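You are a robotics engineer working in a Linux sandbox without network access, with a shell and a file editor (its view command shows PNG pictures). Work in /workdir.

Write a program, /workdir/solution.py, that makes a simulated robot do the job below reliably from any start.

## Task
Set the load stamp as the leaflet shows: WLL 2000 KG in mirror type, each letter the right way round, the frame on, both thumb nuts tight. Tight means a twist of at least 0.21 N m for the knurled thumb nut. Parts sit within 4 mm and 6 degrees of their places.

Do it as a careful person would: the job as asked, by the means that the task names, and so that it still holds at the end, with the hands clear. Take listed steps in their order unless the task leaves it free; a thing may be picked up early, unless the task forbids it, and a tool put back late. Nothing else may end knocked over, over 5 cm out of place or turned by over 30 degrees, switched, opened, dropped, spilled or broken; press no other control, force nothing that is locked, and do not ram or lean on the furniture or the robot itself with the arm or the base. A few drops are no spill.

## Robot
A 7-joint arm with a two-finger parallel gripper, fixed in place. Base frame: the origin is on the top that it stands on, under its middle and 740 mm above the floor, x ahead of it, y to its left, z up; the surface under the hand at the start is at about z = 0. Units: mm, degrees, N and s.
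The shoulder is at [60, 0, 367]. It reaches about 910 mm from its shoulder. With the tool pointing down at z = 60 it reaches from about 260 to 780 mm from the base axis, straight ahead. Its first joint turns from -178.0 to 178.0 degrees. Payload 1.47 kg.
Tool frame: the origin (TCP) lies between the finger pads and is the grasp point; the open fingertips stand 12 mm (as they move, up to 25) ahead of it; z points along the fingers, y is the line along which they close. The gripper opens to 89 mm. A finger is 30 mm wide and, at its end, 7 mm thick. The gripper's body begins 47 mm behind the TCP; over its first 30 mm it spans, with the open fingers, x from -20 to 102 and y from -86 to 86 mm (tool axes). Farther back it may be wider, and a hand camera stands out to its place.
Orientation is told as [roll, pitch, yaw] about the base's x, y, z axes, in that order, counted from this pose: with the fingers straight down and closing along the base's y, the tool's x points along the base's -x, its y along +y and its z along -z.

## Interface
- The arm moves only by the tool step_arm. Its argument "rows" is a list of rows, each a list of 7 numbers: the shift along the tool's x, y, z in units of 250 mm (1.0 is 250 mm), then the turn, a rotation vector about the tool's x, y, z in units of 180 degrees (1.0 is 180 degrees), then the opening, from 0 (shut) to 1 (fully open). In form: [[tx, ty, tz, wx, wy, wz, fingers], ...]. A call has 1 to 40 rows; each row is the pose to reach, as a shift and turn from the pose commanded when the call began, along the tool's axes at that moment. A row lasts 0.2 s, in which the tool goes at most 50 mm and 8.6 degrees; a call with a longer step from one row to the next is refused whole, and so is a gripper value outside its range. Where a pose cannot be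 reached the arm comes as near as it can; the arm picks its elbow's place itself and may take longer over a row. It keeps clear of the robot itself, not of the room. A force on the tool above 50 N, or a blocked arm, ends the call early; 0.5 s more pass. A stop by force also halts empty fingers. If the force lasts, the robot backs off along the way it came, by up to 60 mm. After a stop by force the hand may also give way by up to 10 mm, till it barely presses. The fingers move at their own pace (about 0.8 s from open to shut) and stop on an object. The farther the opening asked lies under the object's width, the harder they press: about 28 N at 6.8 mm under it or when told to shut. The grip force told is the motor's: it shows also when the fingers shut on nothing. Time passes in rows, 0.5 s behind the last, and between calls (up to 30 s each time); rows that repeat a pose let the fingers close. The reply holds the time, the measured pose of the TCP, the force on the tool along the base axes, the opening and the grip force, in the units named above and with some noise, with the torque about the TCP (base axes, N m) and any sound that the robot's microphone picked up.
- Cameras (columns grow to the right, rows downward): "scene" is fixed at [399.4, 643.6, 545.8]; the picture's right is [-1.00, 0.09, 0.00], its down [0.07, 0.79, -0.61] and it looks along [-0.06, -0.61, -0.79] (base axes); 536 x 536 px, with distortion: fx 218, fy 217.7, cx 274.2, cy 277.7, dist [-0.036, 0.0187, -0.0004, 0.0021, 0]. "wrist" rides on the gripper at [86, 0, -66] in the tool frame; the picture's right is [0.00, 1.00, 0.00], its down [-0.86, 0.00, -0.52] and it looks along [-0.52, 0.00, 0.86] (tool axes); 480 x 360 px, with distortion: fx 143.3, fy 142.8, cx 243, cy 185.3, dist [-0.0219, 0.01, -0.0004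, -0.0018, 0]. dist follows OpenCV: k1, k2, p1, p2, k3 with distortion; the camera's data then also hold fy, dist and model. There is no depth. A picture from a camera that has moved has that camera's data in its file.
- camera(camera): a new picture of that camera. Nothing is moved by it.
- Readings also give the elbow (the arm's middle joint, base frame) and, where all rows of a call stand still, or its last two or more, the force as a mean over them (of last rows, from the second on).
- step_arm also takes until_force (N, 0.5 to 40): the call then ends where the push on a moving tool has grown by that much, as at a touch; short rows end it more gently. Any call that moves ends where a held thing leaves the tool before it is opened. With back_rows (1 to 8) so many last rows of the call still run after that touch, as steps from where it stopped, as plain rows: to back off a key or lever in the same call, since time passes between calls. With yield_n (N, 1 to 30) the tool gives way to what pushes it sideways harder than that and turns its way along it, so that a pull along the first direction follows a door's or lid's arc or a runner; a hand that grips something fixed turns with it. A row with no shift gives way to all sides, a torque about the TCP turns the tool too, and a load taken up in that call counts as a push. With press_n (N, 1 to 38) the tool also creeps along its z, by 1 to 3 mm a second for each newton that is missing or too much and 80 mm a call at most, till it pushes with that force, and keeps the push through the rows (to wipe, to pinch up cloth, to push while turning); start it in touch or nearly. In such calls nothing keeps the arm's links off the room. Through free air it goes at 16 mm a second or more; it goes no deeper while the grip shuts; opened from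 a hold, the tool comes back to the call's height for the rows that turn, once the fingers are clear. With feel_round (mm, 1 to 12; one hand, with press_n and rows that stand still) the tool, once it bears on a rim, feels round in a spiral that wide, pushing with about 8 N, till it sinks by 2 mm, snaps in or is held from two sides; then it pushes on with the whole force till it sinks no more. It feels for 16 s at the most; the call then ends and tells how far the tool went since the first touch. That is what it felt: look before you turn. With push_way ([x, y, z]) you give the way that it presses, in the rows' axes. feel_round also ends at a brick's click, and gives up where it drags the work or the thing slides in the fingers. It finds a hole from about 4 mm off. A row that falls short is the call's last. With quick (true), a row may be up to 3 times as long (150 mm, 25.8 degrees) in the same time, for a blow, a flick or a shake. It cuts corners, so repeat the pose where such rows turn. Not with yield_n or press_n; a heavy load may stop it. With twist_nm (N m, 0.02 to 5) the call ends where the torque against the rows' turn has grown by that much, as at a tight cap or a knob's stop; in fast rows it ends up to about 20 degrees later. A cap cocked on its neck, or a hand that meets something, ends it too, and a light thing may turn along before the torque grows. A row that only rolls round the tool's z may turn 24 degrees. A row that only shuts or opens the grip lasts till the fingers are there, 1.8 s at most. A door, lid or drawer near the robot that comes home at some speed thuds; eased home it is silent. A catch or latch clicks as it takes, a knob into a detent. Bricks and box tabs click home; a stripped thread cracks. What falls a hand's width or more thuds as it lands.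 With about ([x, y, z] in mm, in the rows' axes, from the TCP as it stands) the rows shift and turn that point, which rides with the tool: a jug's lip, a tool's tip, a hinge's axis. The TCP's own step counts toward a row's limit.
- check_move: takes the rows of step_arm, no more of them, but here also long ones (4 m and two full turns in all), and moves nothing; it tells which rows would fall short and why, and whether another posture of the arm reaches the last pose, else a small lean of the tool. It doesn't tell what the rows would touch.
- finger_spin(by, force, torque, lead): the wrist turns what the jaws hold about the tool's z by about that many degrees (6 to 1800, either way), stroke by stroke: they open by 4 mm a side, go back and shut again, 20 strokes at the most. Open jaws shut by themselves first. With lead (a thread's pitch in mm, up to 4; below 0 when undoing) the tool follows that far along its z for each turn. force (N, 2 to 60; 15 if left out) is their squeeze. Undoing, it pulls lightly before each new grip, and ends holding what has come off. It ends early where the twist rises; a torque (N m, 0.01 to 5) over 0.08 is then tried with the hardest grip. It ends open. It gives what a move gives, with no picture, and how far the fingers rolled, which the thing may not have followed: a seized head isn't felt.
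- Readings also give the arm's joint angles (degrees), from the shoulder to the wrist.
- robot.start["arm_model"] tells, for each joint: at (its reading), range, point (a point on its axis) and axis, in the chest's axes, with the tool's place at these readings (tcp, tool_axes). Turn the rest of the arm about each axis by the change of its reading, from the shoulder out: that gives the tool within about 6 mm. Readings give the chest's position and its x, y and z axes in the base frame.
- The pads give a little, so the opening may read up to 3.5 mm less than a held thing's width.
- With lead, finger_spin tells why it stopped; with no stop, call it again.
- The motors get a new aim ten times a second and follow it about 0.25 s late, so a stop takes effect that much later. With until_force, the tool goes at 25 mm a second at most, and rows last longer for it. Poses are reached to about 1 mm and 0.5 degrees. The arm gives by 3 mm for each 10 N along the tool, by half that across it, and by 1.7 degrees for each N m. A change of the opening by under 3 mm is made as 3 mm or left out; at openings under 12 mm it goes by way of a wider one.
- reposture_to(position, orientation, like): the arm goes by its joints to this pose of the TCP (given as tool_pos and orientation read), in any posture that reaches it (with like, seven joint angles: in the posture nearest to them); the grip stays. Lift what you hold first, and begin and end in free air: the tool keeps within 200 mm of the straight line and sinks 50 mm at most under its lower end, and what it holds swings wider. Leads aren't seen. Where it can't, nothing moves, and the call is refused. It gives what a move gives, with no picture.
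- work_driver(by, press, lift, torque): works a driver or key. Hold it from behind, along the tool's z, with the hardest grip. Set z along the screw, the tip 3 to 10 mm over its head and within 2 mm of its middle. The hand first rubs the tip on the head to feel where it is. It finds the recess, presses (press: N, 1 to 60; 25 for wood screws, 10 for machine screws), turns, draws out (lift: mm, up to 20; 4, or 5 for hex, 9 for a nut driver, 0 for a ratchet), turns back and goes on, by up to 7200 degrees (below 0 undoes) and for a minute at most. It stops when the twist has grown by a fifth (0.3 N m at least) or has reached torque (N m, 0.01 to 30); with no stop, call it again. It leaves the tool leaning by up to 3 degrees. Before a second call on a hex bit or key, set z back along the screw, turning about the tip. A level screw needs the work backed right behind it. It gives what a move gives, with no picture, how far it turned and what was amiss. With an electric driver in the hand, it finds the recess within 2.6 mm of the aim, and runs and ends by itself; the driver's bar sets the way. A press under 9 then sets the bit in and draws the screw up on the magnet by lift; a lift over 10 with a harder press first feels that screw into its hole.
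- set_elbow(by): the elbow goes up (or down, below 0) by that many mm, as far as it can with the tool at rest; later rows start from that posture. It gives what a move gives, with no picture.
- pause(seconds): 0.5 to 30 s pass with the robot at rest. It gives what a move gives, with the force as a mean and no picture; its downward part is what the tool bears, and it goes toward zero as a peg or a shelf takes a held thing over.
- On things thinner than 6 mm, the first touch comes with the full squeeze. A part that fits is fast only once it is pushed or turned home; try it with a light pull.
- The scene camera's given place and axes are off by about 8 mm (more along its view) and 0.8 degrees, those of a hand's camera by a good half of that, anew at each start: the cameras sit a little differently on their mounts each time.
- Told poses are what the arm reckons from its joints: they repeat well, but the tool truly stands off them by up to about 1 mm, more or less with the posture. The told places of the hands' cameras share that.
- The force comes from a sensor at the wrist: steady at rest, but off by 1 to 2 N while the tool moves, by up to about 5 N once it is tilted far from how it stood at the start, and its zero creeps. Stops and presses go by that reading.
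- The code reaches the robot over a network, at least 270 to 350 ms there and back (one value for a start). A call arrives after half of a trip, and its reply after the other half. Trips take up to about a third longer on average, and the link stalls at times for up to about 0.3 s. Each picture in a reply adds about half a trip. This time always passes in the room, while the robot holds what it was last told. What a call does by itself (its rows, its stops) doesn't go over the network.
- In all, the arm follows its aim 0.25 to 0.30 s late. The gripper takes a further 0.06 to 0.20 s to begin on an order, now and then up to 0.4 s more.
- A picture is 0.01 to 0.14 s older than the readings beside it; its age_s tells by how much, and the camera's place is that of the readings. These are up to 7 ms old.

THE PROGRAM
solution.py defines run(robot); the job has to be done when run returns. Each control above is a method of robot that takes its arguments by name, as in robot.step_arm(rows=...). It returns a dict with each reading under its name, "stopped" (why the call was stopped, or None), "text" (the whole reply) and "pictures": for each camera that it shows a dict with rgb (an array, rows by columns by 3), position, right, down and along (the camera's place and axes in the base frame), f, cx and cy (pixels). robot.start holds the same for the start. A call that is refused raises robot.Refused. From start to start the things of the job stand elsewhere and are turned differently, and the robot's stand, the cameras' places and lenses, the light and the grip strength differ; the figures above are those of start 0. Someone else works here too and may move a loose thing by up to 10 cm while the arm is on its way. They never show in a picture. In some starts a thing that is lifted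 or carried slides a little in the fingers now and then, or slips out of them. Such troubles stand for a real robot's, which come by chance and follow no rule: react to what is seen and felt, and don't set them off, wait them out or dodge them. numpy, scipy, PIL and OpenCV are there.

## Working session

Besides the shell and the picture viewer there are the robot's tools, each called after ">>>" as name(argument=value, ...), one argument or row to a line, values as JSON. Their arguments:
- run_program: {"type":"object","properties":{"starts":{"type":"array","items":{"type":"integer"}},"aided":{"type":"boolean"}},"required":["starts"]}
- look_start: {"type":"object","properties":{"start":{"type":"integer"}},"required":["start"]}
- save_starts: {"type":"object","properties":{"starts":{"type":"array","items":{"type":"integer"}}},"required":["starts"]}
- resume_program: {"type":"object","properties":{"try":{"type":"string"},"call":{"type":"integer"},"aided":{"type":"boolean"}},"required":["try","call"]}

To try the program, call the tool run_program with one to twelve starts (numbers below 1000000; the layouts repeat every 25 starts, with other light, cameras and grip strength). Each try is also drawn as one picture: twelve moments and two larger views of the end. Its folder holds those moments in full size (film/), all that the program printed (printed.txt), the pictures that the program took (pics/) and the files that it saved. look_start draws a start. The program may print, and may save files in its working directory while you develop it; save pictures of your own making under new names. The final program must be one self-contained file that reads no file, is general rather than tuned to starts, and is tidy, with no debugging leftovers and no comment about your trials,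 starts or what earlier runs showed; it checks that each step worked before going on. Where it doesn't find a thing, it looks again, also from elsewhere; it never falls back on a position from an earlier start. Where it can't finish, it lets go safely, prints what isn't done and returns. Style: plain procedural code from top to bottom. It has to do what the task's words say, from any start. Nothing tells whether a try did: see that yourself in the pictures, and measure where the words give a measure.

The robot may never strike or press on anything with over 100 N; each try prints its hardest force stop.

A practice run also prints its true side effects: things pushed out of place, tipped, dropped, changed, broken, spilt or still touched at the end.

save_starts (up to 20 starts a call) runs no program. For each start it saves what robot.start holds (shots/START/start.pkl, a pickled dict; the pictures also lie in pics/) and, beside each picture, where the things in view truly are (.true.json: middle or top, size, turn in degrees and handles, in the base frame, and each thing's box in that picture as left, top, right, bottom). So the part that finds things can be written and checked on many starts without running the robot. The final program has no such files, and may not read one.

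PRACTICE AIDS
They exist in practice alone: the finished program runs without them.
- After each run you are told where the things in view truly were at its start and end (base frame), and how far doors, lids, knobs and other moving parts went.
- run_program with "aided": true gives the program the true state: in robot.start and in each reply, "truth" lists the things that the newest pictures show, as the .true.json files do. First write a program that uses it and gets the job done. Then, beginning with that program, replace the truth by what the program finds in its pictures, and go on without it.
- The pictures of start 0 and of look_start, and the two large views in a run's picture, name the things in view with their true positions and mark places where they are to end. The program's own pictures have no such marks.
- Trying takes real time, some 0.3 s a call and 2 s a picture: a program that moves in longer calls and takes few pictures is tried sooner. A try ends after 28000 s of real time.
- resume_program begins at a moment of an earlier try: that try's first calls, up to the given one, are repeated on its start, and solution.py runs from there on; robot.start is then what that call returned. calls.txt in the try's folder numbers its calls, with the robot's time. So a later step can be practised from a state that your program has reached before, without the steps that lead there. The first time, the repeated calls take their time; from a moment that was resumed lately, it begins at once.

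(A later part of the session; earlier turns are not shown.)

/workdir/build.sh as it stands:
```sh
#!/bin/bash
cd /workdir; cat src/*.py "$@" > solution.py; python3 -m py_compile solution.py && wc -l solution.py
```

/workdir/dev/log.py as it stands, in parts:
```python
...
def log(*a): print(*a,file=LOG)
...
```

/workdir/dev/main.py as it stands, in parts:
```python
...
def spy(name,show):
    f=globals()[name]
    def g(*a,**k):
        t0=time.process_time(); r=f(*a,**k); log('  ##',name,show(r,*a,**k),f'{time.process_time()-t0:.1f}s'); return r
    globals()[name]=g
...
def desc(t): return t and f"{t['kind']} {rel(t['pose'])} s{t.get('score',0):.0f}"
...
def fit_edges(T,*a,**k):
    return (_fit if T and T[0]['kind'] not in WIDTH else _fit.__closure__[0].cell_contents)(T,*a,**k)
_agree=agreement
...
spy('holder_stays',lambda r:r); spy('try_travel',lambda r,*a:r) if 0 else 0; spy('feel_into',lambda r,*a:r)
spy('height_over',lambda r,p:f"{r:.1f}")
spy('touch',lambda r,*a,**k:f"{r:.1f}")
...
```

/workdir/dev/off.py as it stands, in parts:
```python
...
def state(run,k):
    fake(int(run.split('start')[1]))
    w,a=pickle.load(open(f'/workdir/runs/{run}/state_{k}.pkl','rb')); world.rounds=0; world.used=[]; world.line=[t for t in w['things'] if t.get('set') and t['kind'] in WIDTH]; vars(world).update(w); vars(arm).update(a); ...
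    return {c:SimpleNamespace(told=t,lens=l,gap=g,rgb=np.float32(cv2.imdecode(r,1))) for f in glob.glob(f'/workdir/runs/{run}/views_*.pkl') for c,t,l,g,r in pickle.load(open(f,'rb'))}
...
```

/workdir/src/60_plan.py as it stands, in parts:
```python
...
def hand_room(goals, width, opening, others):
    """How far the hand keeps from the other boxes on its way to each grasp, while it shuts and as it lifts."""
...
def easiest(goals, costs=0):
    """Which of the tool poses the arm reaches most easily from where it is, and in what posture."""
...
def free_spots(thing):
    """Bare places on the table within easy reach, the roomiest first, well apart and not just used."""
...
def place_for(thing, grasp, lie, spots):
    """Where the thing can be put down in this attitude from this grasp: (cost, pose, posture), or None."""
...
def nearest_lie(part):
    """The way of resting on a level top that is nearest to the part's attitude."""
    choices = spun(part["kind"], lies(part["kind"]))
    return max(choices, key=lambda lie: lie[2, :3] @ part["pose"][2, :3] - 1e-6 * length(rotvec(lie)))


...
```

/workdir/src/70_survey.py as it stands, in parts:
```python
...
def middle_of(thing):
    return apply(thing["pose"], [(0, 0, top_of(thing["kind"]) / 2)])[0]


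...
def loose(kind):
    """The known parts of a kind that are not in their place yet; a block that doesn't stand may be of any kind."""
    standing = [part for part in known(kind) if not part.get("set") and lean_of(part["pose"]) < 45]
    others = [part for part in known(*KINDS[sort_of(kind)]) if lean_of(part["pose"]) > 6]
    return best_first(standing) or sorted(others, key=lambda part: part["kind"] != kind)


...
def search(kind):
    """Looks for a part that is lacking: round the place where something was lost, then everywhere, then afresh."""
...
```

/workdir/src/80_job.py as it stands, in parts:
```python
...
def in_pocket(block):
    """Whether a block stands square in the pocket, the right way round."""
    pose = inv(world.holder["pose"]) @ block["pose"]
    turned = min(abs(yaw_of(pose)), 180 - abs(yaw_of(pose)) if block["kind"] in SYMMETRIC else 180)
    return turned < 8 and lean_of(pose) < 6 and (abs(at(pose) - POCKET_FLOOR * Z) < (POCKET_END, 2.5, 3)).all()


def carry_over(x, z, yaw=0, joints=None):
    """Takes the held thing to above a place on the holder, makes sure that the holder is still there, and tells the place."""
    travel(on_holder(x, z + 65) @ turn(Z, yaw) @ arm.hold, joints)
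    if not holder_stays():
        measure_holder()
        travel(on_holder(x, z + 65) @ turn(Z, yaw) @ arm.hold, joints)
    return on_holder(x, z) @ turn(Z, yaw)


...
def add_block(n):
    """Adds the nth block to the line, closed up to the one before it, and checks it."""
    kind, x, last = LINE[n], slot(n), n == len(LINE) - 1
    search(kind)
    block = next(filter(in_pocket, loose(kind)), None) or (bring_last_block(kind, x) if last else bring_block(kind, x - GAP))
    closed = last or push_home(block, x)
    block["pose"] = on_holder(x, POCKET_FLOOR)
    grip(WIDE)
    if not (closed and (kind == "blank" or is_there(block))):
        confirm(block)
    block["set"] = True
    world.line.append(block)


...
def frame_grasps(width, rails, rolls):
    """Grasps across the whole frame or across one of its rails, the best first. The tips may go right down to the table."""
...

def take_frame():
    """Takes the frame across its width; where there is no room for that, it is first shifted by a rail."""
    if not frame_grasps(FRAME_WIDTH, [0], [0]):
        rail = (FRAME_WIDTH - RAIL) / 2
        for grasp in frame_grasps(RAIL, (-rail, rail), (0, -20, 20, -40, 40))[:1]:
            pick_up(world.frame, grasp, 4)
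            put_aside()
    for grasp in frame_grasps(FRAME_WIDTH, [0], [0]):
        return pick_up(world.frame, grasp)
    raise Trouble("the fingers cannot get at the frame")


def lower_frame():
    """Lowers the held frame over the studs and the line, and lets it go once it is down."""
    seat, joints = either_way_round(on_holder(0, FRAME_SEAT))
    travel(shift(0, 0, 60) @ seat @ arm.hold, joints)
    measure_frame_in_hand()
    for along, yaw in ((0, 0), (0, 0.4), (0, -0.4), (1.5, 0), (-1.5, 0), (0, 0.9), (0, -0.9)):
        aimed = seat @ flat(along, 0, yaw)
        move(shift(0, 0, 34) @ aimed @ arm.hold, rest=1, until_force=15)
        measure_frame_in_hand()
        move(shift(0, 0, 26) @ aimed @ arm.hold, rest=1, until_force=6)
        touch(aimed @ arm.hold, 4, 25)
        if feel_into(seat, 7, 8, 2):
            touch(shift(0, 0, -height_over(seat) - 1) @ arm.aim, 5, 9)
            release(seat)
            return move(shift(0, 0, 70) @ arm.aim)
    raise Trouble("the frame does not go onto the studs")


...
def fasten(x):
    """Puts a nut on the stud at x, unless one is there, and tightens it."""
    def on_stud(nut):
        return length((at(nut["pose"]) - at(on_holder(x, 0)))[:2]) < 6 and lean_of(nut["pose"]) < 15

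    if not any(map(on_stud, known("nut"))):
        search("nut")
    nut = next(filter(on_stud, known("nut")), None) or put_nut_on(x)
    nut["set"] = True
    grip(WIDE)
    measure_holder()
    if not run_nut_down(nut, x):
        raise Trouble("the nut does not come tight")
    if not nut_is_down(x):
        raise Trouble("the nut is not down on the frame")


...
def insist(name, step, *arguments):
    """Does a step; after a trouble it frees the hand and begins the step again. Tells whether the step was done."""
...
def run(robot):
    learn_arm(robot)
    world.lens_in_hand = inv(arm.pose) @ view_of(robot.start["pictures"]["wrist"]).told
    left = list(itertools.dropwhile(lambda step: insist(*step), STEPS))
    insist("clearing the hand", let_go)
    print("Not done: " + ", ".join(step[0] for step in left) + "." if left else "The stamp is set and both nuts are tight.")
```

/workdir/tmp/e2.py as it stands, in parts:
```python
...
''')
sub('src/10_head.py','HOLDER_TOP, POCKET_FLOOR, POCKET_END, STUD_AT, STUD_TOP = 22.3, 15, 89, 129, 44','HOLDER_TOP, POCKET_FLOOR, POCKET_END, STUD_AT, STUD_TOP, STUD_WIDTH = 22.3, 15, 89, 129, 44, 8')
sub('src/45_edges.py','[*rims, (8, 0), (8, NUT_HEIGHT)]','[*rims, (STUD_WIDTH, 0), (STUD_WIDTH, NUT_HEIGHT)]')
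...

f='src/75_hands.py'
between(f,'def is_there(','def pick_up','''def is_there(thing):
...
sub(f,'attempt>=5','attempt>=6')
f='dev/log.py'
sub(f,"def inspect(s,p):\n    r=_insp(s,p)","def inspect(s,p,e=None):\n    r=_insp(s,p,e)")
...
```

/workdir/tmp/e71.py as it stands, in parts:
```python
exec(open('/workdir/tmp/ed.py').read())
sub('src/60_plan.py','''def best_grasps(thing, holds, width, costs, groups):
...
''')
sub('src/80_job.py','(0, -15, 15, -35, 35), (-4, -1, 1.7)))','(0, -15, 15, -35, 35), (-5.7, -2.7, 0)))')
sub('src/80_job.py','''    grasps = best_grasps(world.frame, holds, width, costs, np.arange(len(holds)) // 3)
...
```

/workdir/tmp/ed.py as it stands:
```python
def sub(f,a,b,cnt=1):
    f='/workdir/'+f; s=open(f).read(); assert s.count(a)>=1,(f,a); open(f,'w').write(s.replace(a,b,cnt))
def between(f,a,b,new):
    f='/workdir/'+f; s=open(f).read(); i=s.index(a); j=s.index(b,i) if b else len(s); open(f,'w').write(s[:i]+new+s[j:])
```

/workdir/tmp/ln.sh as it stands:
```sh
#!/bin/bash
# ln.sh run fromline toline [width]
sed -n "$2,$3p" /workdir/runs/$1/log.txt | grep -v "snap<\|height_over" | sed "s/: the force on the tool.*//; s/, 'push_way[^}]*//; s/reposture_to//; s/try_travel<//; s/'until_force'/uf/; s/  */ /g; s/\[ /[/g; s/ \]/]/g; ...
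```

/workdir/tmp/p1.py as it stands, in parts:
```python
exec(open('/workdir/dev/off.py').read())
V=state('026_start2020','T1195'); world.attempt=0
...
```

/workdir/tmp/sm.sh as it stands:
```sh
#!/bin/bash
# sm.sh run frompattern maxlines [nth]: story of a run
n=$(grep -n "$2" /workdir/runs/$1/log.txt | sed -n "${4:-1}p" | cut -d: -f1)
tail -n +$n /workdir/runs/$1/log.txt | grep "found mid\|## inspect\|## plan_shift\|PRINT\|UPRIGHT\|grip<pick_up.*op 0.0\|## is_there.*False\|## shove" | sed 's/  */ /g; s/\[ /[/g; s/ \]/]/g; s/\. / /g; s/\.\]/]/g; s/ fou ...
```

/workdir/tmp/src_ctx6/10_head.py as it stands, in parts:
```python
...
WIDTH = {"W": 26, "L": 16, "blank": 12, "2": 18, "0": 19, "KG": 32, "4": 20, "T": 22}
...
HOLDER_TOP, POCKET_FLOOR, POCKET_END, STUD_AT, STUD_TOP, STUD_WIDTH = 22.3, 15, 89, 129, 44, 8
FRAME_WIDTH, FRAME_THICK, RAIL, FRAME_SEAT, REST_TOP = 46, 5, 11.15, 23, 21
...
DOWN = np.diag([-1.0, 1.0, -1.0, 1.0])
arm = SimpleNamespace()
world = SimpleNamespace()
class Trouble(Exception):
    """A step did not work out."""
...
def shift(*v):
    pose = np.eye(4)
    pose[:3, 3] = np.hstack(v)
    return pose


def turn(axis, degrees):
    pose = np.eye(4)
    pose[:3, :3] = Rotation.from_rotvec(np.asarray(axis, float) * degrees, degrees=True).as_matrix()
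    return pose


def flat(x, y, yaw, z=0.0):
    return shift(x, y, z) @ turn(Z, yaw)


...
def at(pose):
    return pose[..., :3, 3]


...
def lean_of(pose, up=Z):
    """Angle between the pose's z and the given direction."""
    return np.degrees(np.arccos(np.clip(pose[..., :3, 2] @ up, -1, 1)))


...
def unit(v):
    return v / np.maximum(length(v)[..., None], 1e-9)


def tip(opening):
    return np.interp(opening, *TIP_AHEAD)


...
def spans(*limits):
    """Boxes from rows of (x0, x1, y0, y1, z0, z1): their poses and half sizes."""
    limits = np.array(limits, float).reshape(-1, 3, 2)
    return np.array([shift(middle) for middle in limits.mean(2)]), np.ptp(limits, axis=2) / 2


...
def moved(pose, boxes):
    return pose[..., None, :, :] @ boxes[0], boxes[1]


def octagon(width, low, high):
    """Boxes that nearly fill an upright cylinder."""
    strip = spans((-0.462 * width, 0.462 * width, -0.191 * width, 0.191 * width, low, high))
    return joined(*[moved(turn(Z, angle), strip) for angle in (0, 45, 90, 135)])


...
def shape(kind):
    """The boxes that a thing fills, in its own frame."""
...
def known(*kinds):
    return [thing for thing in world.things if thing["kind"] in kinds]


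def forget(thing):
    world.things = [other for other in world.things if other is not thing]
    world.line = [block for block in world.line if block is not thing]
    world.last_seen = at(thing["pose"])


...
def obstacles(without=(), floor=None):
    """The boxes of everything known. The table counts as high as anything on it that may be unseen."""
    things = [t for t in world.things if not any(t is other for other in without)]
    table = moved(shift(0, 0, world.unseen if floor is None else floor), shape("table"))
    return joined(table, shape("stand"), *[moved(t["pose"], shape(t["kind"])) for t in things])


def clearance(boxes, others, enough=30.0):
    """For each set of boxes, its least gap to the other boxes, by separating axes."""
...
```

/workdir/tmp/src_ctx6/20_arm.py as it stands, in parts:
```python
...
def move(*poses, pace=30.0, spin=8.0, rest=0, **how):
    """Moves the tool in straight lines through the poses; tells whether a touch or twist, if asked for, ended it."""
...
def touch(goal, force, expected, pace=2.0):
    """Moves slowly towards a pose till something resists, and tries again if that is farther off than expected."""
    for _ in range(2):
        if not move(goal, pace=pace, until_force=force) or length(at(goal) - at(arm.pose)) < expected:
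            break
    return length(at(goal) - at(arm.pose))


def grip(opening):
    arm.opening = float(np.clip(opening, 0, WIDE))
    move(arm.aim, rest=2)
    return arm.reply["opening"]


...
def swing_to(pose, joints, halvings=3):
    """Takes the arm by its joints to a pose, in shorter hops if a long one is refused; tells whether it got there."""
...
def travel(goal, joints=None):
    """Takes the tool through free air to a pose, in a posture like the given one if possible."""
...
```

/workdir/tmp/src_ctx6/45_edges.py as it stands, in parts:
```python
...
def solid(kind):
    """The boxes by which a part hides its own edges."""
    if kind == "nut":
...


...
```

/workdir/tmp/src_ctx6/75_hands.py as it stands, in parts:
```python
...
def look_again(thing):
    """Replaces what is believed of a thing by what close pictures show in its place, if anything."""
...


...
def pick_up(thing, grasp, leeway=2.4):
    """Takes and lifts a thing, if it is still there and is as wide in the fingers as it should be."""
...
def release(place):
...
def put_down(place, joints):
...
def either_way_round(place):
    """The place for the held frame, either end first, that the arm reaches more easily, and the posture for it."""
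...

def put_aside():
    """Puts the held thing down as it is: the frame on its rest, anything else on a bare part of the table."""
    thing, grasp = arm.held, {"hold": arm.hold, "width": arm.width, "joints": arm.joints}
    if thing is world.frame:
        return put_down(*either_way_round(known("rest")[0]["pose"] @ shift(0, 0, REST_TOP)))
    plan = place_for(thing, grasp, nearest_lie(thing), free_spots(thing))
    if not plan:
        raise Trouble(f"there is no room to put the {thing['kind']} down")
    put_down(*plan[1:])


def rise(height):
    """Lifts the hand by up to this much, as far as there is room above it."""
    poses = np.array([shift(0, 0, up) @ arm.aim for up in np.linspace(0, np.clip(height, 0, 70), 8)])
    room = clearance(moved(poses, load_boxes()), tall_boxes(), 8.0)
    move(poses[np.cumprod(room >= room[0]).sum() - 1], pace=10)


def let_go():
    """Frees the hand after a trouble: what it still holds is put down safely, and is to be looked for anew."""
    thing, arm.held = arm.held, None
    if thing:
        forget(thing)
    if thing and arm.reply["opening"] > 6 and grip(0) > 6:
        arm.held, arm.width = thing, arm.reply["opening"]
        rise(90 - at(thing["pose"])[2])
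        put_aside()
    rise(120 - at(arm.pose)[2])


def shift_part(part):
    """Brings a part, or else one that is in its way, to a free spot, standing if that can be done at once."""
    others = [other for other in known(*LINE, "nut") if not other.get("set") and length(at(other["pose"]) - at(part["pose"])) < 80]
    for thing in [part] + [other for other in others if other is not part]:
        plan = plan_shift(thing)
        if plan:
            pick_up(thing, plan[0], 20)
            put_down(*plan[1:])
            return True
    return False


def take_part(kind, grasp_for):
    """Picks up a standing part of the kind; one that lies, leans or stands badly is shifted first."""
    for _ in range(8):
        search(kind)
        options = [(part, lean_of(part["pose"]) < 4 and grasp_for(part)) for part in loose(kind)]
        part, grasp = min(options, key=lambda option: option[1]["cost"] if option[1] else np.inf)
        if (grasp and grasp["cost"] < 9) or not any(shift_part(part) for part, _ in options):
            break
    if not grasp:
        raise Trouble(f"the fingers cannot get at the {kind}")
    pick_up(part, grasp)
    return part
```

```bash
cd /workdir && cat > tmp/e72.py <<'EOF'
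exec(open('/workdir/tmp/ed.py').read())
between('src/75_hands.py','def put_aside():','def rise(height):','''def set_down_here():
    """Lowers the held thing till it bears, and lets it go."""
    thing = arm.held
    move(shift(0, 0, -at(thing["pose"])[2]) @ arm.aim, pace=10, until_force=4)
    release(thing["pose"])
    forget(thing)
    rise(70)


def put_aside():
    """Puts the held thing down as it is: the frame on its rest, anything else on a bare part of the table."""
    thing, grasp = arm.held, {"hold": arm.hold, "width": arm.width, "joints": arm.joints}
    if thing is world.frame:
        return put_down(*either_way_round(known("rest")[0]["pose"] @ shift(0, 0, REST_TOP)))
    plan = place_for(thing, grasp, nearest_lie(thing), free_spots(thing))
    return put_down(*plan[1:]) if plan else set_down_here()


''')
# rise goes before set_down_here
s=open('/workdir/src/75_hands.py').read()
i=s.index('def rise(height):'); j=s.index('def let_go():'); r=s[i:j]; s=s[:i]+s[j:]; s=s.replace('def set_down_here():',r+'def set_down_here():'); open('/workdir/src/75_hands.py','w').write(s)
sub('src/75_hands.py','def shift_part(part):','''def drag(thing):
    """Draws a thing that cannot be grasped towards open room, with the shut fingertips pressed on its top."""
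    others, boxes = obstacles([thing], 0), moved(thing["pose"], shape(thing["kind"]))
    bottoms, tops = heights(boxes)
    walls = tuple(part[heights(others)[1] > bottoms.min() + 8] for part in others)
    ways = np.array([turn(Z, angle)[:3, 0] for angle in range(0, 360, 15)])
    way = 45 * max(ways, key=lambda way: clearance(moved(np.array([shift(far * way) for far in (10, 25, 45)]), boxes), walls).sum())
    start = shift(middle_of(thing)[:2], tops.max() + tip(0))
    hands = np.array([start @ turn(Z, yaw) @ DOWN for yaw in range(0, 360, 30)])
    room = np.minimum(hand_room(hands, 0, 0, others), hand_room(shift(way) @ hands, 0, 0, others))
    best, joints = easiest(hands, np.where(room > 0, 4 / room.clip(0.5), np.inf))
    grip(0)
    travel(shift(0, 0, 40) @ hands[best], joints)
    touch(shift(0, 0, bottoms.min() - tops.max()) @ hands[best], 4, np.inf)
    move(shift(way) @ arm.aim, pace=2.5, press_n=4)
    swing_to(arm.pose, arm.joints)
    rise(60)
    thing["pose"] = shift(way) @ thing["pose"]
    look_again(thing)


def shift_part(part):''')
between('src/75_hands.py','def take_part(kind, grasp_for):',None,'''def take_part(kind, grasp_for):
    """Picks up a standing part of the kind; one that lies, leans or stands badly is shifted first."""
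    for _ in range(8):
        search(kind)
        options = [(part, lean_of(part["pose"]) < 4 and grasp_for(part)) for part in loose(kind)]
        part, grasp = min(options, key=lambda option: option[1]["cost"] if option[1] else np.inf)
        if (grasp and grasp["cost"] < 9) or not any(shift_part(other) for other, _ in options):
            if grasp:
                pick_up(part, grasp)
                return part
            drag(part)
    raise Trouble(f"the fingers cannot get at the {kind}")
''')
sub('src/10_head.py','def octagon(width','''def heights(boxes):
    """The lowest and the highest z of each box."""
    half = (abs(boxes[0][:, 2, :3]) * boxes[1]).sum(1)
    return at(boxes[0])[:, 2] - half, at(boxes[0])[:, 2] + half


def octagon(width''')
sub('src/80_job.py','def carry_over(x, z','''def clear_holder(may_stay):
    """Takes away the loose parts that have fallen onto the holder, but for one that may stay."""
    for _ in range(6):
        room = moved(world.holder["pose"], spans((-150, 150, -27, 27, POCKET_FLOOR, 100)))
        parts = [part for part in known(*WIDTH, "nut") if not part.get("set") and not may_stay(part)
                 and clearance(moved(part["pose"], solid(part["kind"])), room)[0] < -1]
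        if not parts:
            return
        if not any(map(shift_part, parts)):
            drag(parts[0])
    raise Trouble("something lies on the holder")


def carry_over(x, z''')
sub('src/80_job.py','''    search(kind)
    block = next(filter(in_pocket''','''    search(kind)
    clear_holder(lambda part: part["kind"] == kind and in_pocket(part))
    block = next(filter(in_pocket''')
sub('src/80_job.py','''        search("nut")
    nut = next(''','''        search("nut")
    clear_holder(on_stud)
    nut = next(''')
sub('dev/log.py',"world.rounds=0; world.used=[];","world.rounds=0; world.used=[]; world.count={'block':11,'nut':2};")
sub('dev/off.py',"world.rounds=0; world.used=[];","world.rounds=0; world.used=[]; world.count={'block':11,'nut':2};")
sub('dev/log.py',"spy('height_over'","spy('drag',lambda r,t:desc(t))\nspy('height_over'")
sub('tmp/sm.sh','## shove','## drag')
EOF
python3 tmp/e72.py; ./build.sh dev/log.py dev/chaos.py dev/main.py; grep -n "PRINT\|CHECKP" runs/026_start1018/log.txt | cut -c1-100 | tail -22 | head -12;  grep -n "PRINT\|CHECKP" runs/026_start2022/log.txt | cut -c1-100 | tail -18 | head -9
```

```text
1979 solution.py
254:CHECKPOINT 1 call 194
276:CHECKPOINT 2 call 206
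299:CHECKPOINT 3 call 218
338:PRINT Trouble in toss: the fingers cannot get at the nut.
339:CHECKPOINT T237 call 237
342:PRINT Trouble in toss: the fingers cannot get at the nut.
343:CHECKPOINT T238 call 238
346:PRINT Trouble in toss: the fingers cannot get at the nut.
347:CHECKPOINT T239 call 239
350:PRINT Trouble in toss: the fingers cannot get at the nut.
351:CHECKPOINT T240 call 240
354:PRINT Trouble in toss: the fingers cannot get at the nut.
968:PRINT Trouble in setting block 5 (2): CHAOS dropped the 2.
969:CHECKPOINT T717 call 717
1071:CHECKPOINT 6 call 789
1089:PRINT Trouble in setting block 6 (0): CHAOS dropped the 0.
1090:CHECKPOINT T799 call 799
1108:PRINT Trouble in setting block 6 (0): CHAOS dropped the 0.
1109:CHECKPOINT T811 call 811
1221:PRINT Trouble in setting block 6 (0): the 0 is not where it was.
1222:CHECKPOINT T888 call 888Traceback (most recent call last):
  File "/workdir/tmp/e72.py", line 90, in <module>
    sub('dev/log.py',"spy('height_over'","spy('drag',lambda r,t:desc(t))\nspy('height_over'")
    ~~~^^^^^^^^^^^^^^^^^^^^^^^^^^^^^^^^^^^^^^^^^^^^^^^^^^^^^^^^^^^^^^^^^^^^^^^^^^^^^^^^^^^^^^
  File "<string>", line 2, in sub
AssertionError: ('/workdir/dev/log.py', "spy('height_over'")
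```

```bash
cd /workdir && python3 - <<'EOF'
exec(open('/workdir/tmp/ed.py').read())
sub('dev/main.py',"spy('height_over'","spy('drag',lambda r,t:desc(t))\nspy('height_over'")
sub('tmp/sm.sh','## shove','## drag')
EOF
echo "026_start1018 T237 3" > dev/resume.txt; echo '{"1":{"toss":4},"2":{"W":1,"L":2,"blank":1,"2":1,"0":2,"KG":1,"nut":2,"frame":1}}' > dev/chaos.json; ./build.sh dev/log.py dev/chaos.py dev/main.py; sed -n 235,239p runs/026_start1018/calls.txt | cut -c1-150
```

```text
1980 solution.py
235 454.5 s reposture_to
236 455.7 s reposture_to
237 456.0 s camera
238 477.1 s step_arm
239 495.1 s step_arm
```

>>> resume_program(
  try="026_start1018",
  call=237,
  aided=true,
)

```text
start 1018: the program ran to its end; ended at 552 s after 55 calls; force stops 0; side effects: none; picture: runs/027_start1018/film.png
truly, at the start (base frame, mm): letter w block middle [518.0, 145.0, 15.0], turned 105.0 degrees; letter l block middle [523.0, 318.0, 15.0], turned -18.0 degrees; letter l block middle [436.0, 32.0, 24.0], turned 142.0 degrees; blank block middle [452.0, 612.0, 20.0], turned 14.0 degrees; figure two block middle [386.0, 681.0, 24.0], turned -160.0 degrees; zero block middle [272.0, -33.0, 24.0], turned -125.0 degrees; zero block middle [293.0, 668.0, 24.0], turned -16.0 degrees; zero block middle [335.0, -80.0, 10.0], turned 96.0 degrees; kilogram block middle [424.0, -124.0, 15.0], turned -12.0 degrees; clamp frame middle [202.0, 341.0, 24.0], turned -103.0 degrees; knurled thumb nut middle [298.0, 432.0, 7.0], turned -152.0 degrees; knurled thumb nut middle [427.0, 216.0, 7.0], turned -132.0 degrees; type board middle [345.0, 33.0, 11.0], turned -100.0 degrees; letter t block middle [393.0, -15.0, 24.0], turned -105.0 degrees; type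 holder middle [405.0, 295.0, 22.0], turned -95.0 degrees; frame rest middle [202.0, 341.0, 11.0], turned -103.0 degrees
truly, at the end (base frame, mm): 
DONE
```

```bash
cd /workdir && tmp/ln.sh 027_start1018 1 200 150 | grep -v "<look\|genexpr><try\|## touch" | head -70
```

```text
CHECKPOINT 3 call 0
STEP 3 toss
1 t458 move<grip<search 3 uvz [48.8 54.4 91.5] rpy [-7.2 -18.8 -23.7] F [0.5 0.3 -0.4] T [-0.05 0.07 -0.03] op 88.9 | 
 ## fit_edges 146 3v nut uvz[74.8 -18.6 22.3] yaw85 lean0 s68 0.0s
 ## fit_edges 82 3v nut uvz[74.8 -18.7 35.3] yaw104 lean180 s32 0.0s
 ## fit_edges 37 3v nut uvz[73.5 -14.8 15] yaw-163 lean0 s21 0.0s
 ## fit_edges 46 3v nut uvz[73.3 -15.3 28] yaw-74 lean180 s15 0.0s
 ## fit_edges 49 3v nut uvz[92.5 -17.1 27.9] yaw-173 lean90 s0 0.0s
 ## fit_edges 54 3v nut uvz[65.9 -13.8 35.2] yaw-32 lean90 s-1 0.0s
 ## fit_edges 37 3v nut uvz[75.2 -36.2 12.9] yaw81 lean90 s-2 0.0s
 ## fit_edges 0 3v nut uvz[75.8 -14.1 0] yaw-25 lean0 s-2 0.0s
 ## fit_edges 157 3v nut uvz[74.7 -18.4 21.8] yaw84 lean1 s73 0.1s
 ## fit_edges 149 3v nut uvz[74.8 -18.3 21.8] yaw-158 lean1 s37 0.1s
 ## fit_edges 149 3v nut uvz[74.8 -18.3 21.8] yaw112 lean1 s37 0.1s
 ## fit_edges 149 3v nut uvz[74.8 -18.3 21.8] yaw-68 lean1 s37 0.1s
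 ## fit_edges 149 3v nut uvz[74.8 -18.3 21.8] yaw22 lean1 s37 0.1s
 ## fit_edges 154 3v nut uvz[74.7 -18.3 21.8] yaw-17 lean1 s34 0.1s
 ## fit_edges 154 3v nut uvz[74.7 -18.3 21.8] yaw73 lean1 s34 0.1s
 ## fit_edges 154 3v nut uvz[74.7 -18.3 21.8] yaw-107 lean1 s34 0.1s
 ## fit_edges 154 3v nut uvz[74.7 -18.3 21.8] yaw163 lean1 s34 0.1s
 ## fit_edges 95 3v nut uvz[74.7 -18.6 35] yaw-158 lean164 s29 0.1s
 ## fit_edges 95 3v nut uvz[74.7 -18.6 35] yaw113 lean164 s29 0.1s
 ## read_part nut uvz[74.8 -18.6 22.3] yaw85 lean0 s73 4.0s
 TRUE nut [74.1 -18.3 29] yaw -89 tilt 0 [22.0, 35.0] found mid [74.8 -18.6 28.8]
 ## inspect nut [78 -16 14] -> nut uvz[74.8 -18.6 22.3] yaw85 lean0 s73 4.3s
16 t483 move<grip<pick_up 3 uvz [27.4 24.8 82.9] rpy [0 0 -175] F [0.1 0.5 -0] T [-0.07 0.02 0] op 42.5 | 
 ## agreement nut [57 57] [1 0]
 ## is_there nut uvz[74.8 -18.6 22.3] yaw85 lean0 s73 True 0.0s
19 t490 move<pick_up<take_part 2 {uf: 8} uvz [75.3 -19 79.6] rpy [-0.1 0 -35.4] F [0.1 0.4 -0.2] T [-0.07 0.01 0] op 42.5 | 
20 t492 move<touch<g 6 {uf: 6} uvz [75.1 -18.3 50] rpy [-0.1 0 -35.4] F [-0 0.5 0.1] T [-0.08 0 0] op 42.5 | 
21 t494 move<grip<pick_up 3 uvz [75.3 -18.4 50.1] rpy [-0.1 0 -35.4] F [0.3 0.6 0.2] T [-0.08 0.04 0] op 27.7 | 
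22 t496 move<pick_up<take_part 3 uvz [75.6 -18.5 109.8] rpy [-0.1 0 -35.4] F [0.2 0.4 -0.5] T [-0.05 0.04 -0.01] op 27.7 | 
UPRIGHT NUT TAKEN
 TRUE nut [75.1 -18.2 89] yaw -89 tilt 0 [82.0, 95.0] {}
 TRUE nut [-33.6 43.7 7] yaw -82 tilt 180 [0.0, 13.0] {}
 HELD nut uvz[75.6 -18.5 82.3] yaw85 lean0 s73
25 t499 move<fumble<toss 2 uvz [68.8 -19.1 132.8] rpy [-0.1 0.1 -32.2] F [-0.1 0.6 -0.6] T [-0.08 0 -0.01] op 35.6 | 
26 t501 move<grip<fumble 3 uvz [68.8 -19.1 132.7] rpy [-0.1 0.1 -32.2] F [0 0.6 -0.2] T [-0.05 0.02 -0.01] op 0.0 | 
27 t502 move<rise<let_go 1 uvz [68.8 -19.1 132.8] rpy [-0.1 0.1 -32.2] F [0.1 0.6 -0.2] T [-0.08 -0.01 -0.01] op 0.0 | 
 TRUE L [-32.9 164.2 15] yaw 77 tilt 0 [0.0, 31.0] {}
 TRUE L [259.5 102 24] yaw -123 tilt 0 [9.0, 40.0] {}
CHECKPOINT 4 call 27
STEP 4 toss
28 t504 move<grip<search 3 uvz [68.8 -19.1 132.7] rpy [0 0.1 -32.2] F [0.1 0.6 -0.2] T [-0.09 0.01 -0.01] op 88.9 | 
 ## fit_edges 128 3v nut uvz[76.1 -17.5 22.3] yaw-164 lean0 s66 0.0s
 ## fit_edges 89 3v nut uvz[76 -17.5 35.3] yaw-167 lean180 s35 0.0s
 ## fit_edges 40 3v nut uvz[68.6 -29.1 12.9] yaw91 lean90 s3 0.0s
 ## fit_edges 0 3v nut uvz[76 -13.3 0] yaw75 lean0 s0 0.0s
 ## fit_edges 56 3v nut uvz[75.8 -17.7 35.2] yaw-84 lean90 s-2 0.0s
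 ## fit_edges 0 3v nut uvz[75.8 -11.3 13] yaw-125 lean180 s-8 0.0s
 ## fit_edges 163 3v nut uvz[75.9 -17.6 21.5] yaw-163 lean0 s67 0.1s
 ## fit_edges 38 3v nut uvz[73.8 -26.6 17.4] yaw65 lean106 s18 0.1s
 ## fit_edges 29 3v nut uvz[73.6 -25 18.7] yaw43 lean112 s14 0.1s
 ## fit_edges 36 3v nut uvz[73.6 -26 17.8] yaw119 lean108 s12 0.1s
 ## fit_edges 33 3v nut uvz[73.9 -40.3 9.9] yaw93 lean62 s10 0.1s
 ## fit_edges 57 3v nut uvz[74.3 -41.8 13.6] yaw52 lean73 s8 0.0s
 ## fit_edges 21 3v nut uvz[73 -30.9 11.5] yaw131 lean70 s8 0.1s
 ## fit_edges 22 3v nut uvz[71.1 -30.9 8.4] yaw85 lean34 s6 0.1s
 ## fit_edges 23 3v nut uvz[71.1 -30.9 8.4] yaw173 lean34 s6 0.1s
 ## fit_edges 39 3v nut uvz[74.5 -22 23.9] yaw84 lean151 s5 0.1s
 ## fit_edges 39 3v nut uvz[74.5 -22 23.9] yaw84 lean151 s5 0.1s
 ## read_part nut uvz[76.1 -17.5 22.3] yaw-164 lean0 s67 2.5s
 ## fit_edges 128 3v nut uvz[76.1 -17.5 22.3] yaw174 lean0 s70 0.0s
 ## fit_edges 89 3v nut uvz[76 -17.6 35.3] yaw-75 lean180 s37 0.0s
 ## fit_edges 36 3v nut uvz[80.1 -15.5 28] yaw128 lean180 s18 0.0s
 ## fit_edges 42 3v nut uvz[79 -16 15] yaw176 lean0 s17 0.0s
 ## fit_edges 34 3v nut uvz[61.4 -29.9 12.9] yaw80 lean90 s5 0.0s
 ## fit_edges 45 3v nut uvz[72.7 -29.5 27.9] yaw73 lean90 s2 0.0s
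 ## fit_edges 0 3v nut uvz[75.8 -13.5 0] yaw-105 lean0 s-1 0.0s
 ## fit_edges 56 3v nut uvz[75.9 -17.7 35.2] yaw-85 lean90 s-3 0.0s
```

```bash
cd /workdir && sed -i "s/return (_fit if T and T\[0\]\['kind'\] not in WIDTH else/return (_fit if T and T[0]['kind'] not in (*WIDTH,'nut') else/" dev/main.py && cat > dev/t1.py <<'EOF'
def t_drag(kind,pick=lambda ts:ts[0]):
    t=pick(known(kind)); log('BEFORE',desc(t)); drag(t)
STEPS=STEPS[:1]+[('t',t_drag,'nut'),('t',t_drag,'0',lambda ts:max(ts,key=lambda t:lean_of(t['pose']))),('t',t_drag,'W'),('t',t_drag,'blank'),('t',t_drag,'L')]
EOF
echo "026_start1018 T237 1" > dev/resume.txt; ./build.sh dev/log.py dev/t1.py dev/main.py
```

```text
1955 solution.py
```

>>> resume_program(
  try="026_start1018",
  call=237,
  aided=true,
)

```text
start 1018: the program ran to its end; ended at 593 s after 64 calls; force stops 0; side effects: none; picture: runs/028_start1018/film.png
truly, at the start (base frame, mm): letter w block middle [518.0, 145.0, 15.0], turned 105.0 degrees; letter l block middle [523.0, 318.0, 15.0], turned -18.0 degrees; letter l block middle [436.0, 32.0, 24.0], turned 142.0 degrees; blank block middle [452.0, 612.0, 20.0], turned 14.0 degrees; figure two block middle [386.0, 681.0, 24.0], turned -160.0 degrees; zero block middle [272.0, -33.0, 24.0], turned -125.0 degrees; zero block middle [293.0, 668.0, 24.0], turned -16.0 degrees; zero block middle [335.0, -80.0, 10.0], turned 96.0 degrees; kilogram block middle [424.0, -124.0, 15.0], turned -12.0 degrees; clamp frame middle [202.0, 341.0, 24.0], turned -103.0 degrees; knurled thumb nut middle [298.0, 432.0, 7.0], turned -152.0 degrees; knurled thumb nut middle [427.0, 216.0, 7.0], turned -132.0 degrees; type board middle [345.0, 33.0, 11.0], turned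 -100.0 degrees; letter t block middle [393.0, -15.0, 24.0], turned -105.0 degrees; type holder middle [405.0, 295.0, 22.0], turned -95.0 degrees; frame rest middle [202.0, 341.0, 11.0], turned -103.0 degrees
truly, at the end (base frame, mm): letter w block middle [480.0, 156.0, 15.0], turned 104.0 degrees; letter l block middle [523.0, 318.0, 15.0], turned -18.0 degrees; letter l block middle [436.0, 32.0, 24.0], turned 142.0 degrees; blank block middle [452.0, 612.0, 20.0], turned 14.0 degrees; figure two block middle [386.0, 681.0, 24.0], turned -160.0 degrees; zero block middle [272.0, -33.0, 24.0], turned -125.0 degrees; zero block middle [293.0, 668.0, 24.0], turned -16.0 degrees; zero block middle [258.0, -93.0, 10.0], turned 95.0 degrees; kilogram block middle [424.0, -124.0, 15.0], turned -12.0 degrees; clamp frame middle [202.0, 341.0, 24.0], turned -103.0 degrees; knurled thumb nut middle [332.0, 227.0, 29.0], turned 176.0 degrees; knurled thumb nut middle [419.0, 338.0, 7.0], turned -177.0 degrees; letter t block middle [393.0, -15.0, 24.0], turned -105.0 degrees; type board middle [345.0, 33.0, 11.0], turned -100.0 degrees; type holder middle [405.0, 295.0, 22.0], turned -95.0 degrees; leaflet middle [661.0, 224.0, 133.0], turned -94.0 degrees
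Trouble in t: a place is out of reach.
Trouble in t: a place is out of reach.
Trouble in t: a place is out of reach.
Trouble in t: a place is out of reach.
Trouble in t: a place is out of reach.
Trouble in t: a place is out of reach.
Trouble in t: a place is out of reach.
GAVE UP
```

```bash
cd /workdir && tmp/ln.sh 028_start1018 1 200 190 | grep "BEFORE\|press_n\|found mid\|PRINT\|inspect\|touch<g" | head -50
```

```text
BEFORE nut uvz[-33.2 44 13] yaw174 lean180 s79
5 t468 move<touch<g 27 {uf: 4} uvz [-32.9 43.6 37.4] rpy [0 -0.1 4.9] F [0.2 0.2 0.9] T [-0.08 -0.02 0] op 0.0 | stopped in row 23
6 t472 move<drag<g 18 {'press_n': 4} uvz [-58.8 81 31.3] rpy [0 -0.1 4.9] F [0.4 0.5 0.2] T [-0.07 0.05 0] op 0.0 | 
 ## inspect nut [-59 81 7] -> nut uvz[-43.8 59.7 13] yaw-101 lean180 s70 1.2s
BEFORE 0 uvz[365.5 8.9 9.5] yaw9 lean90 s171
24 t509 move<touch<g 30 {uf: 4} uvz [380.9 11.6 24.9] rpy [0 -0.2 124.9] F [0.1 0.6 0] T [-0.09 0.03 0] op 0.0 | 
25 t514 move<drag<g 19 {'press_n': 4} uvz [425.3 3.5 24.6] rpy [0 -0.1 124.8] F [-1.6 0.9 3.7] T [-0.1 0.03 -0.03] op 0.0 | 
 ## inspect block [425 3 10] -> None 5.2s
BEFORE W uvz[140.1 173.7 0] yaw-159 lean0 s164
43 t556 move<touch<g 36 {uf: 4} uvz [140.8 173.7 55] rpy [0.1 0 -25.1] F [0.3 0.4 0.1] T [-0.07 0.03 -0.01] op 0.0 | stopped in row 23
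44 t561 move<drag<g 18 {'press_n': 4} uvz [132.4 130.2 54.9] rpy [0.2 0.2 -25.1] F [0.1 1.1 4.4] T [-0.03 -0.03 -0.01] op 0.0 | 
 TRUE W [132.2 135.2 15] yaw -161 tilt 0 [0.0, 31.0] found mid [132.6 135.5 15.3]
 ## inspect block [132 129 15] -> W uvz[132.6 135.5 0] yaw-162 lean0 s196 3.1s
BEFORE blank uvz[-319.4 68.5 9] yaw-71 lean0 s73
PRINT Trouble in t: a place is out of reach.
BEFORE blank uvz[-319.4 68.5 9] yaw-71 lean0 s73
PRINT Trouble in t: a place is out of reach.
BEFORE blank uvz[-319.4 68.5 9] yaw-71 lean0 s73
PRINT Trouble in t: a place is out of reach.
BEFORE blank uvz[-319.4 68.5 9] yaw-71 lean0 s73
PRINT Trouble in t: a place is out of reach.
BEFORE blank uvz[-319.4 68.5 9] yaw-71 lean0 s73
PRINT Trouble in t: a place is out of reach.
BEFORE blank uvz[-319.4 68.5 9] yaw-71 lean0 s73
PRINT Trouble in t: a place is out of reach.
BEFORE blank uvz[-319.4 68.5 9] yaw-71 lean0 s73
PRINT Trouble in t: a place is out of reach.
PRINT GAVE UP
```

```bash
cd /workdir && cat > tmp/e73.py <<'EOF'
exec(open('/workdir/tmp/ed.py').read())
sub('src/75_hands.py','''    start = shift(middle_of(thing)[:2], tops.max() + tip(0))
    hands = np.array([start @ turn(Z, yaw) @ DOWN for yaw in range(0, 360, 30)])
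''','''    top, across = shift(middle_of(thing)[:2], tops.max()), unit(np.cross(middle_of(thing) - arm.points[0], Z))
    hands = np.array([top @ turn(across, lean) @ flat(0, 0, yaw, tip(0)) @ DOWN
                      for lean in (0, 25, -25) for yaw in range(0, 360, 30)])
''')
sub('src/75_hands.py','np.where(room > 0, 4 / room.clip(0.5), np.inf))','np.where(room > 0, 4 / room.clip(0.5) + lean_of(hands, -Z) / 10, np.inf))')
sub('src/75_hands.py','move(shift(way) @ arm.aim, pace=2.5, press_n=4)','move(*[arm.aim] * 5, shift(way) @ arm.aim, pace=2.5, press_n=4)')
between('src/80_job.py','def take_frame():','def lower_frame():','''def take_frame():
    """Takes the frame across its width; where there is no room for that, it is first shifted by a rail, or dragged."""
    rail = (FRAME_WIDTH - RAIL) / 2
    for _ in range(3):
        grasps = frame_grasps(FRAME_WIDTH, [0], [0])
        if grasps:
            return pick_up(world.frame, grasps[0])
        grasps = frame_grasps(RAIL, (-rail, rail), (0, -20, 20, -40, 40))
        if grasps:
            pick_up(world.frame, grasps[0], 4)
            put_aside()
        else:
            drag(world.frame)
    raise Trouble("the fingers cannot get at the frame")


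''')
sub('src/80_job.py','''    insist("clearing the hand", let_go)
''','''    if not insist("clearing the hand", let_go) and arm.held:
        set_down_here()
''')
EOF
python3 tmp/e73.py; : > dev/resume.txt; ./build.sh dev/log.py dev/main.py
```

```text
1958 solution.py
```

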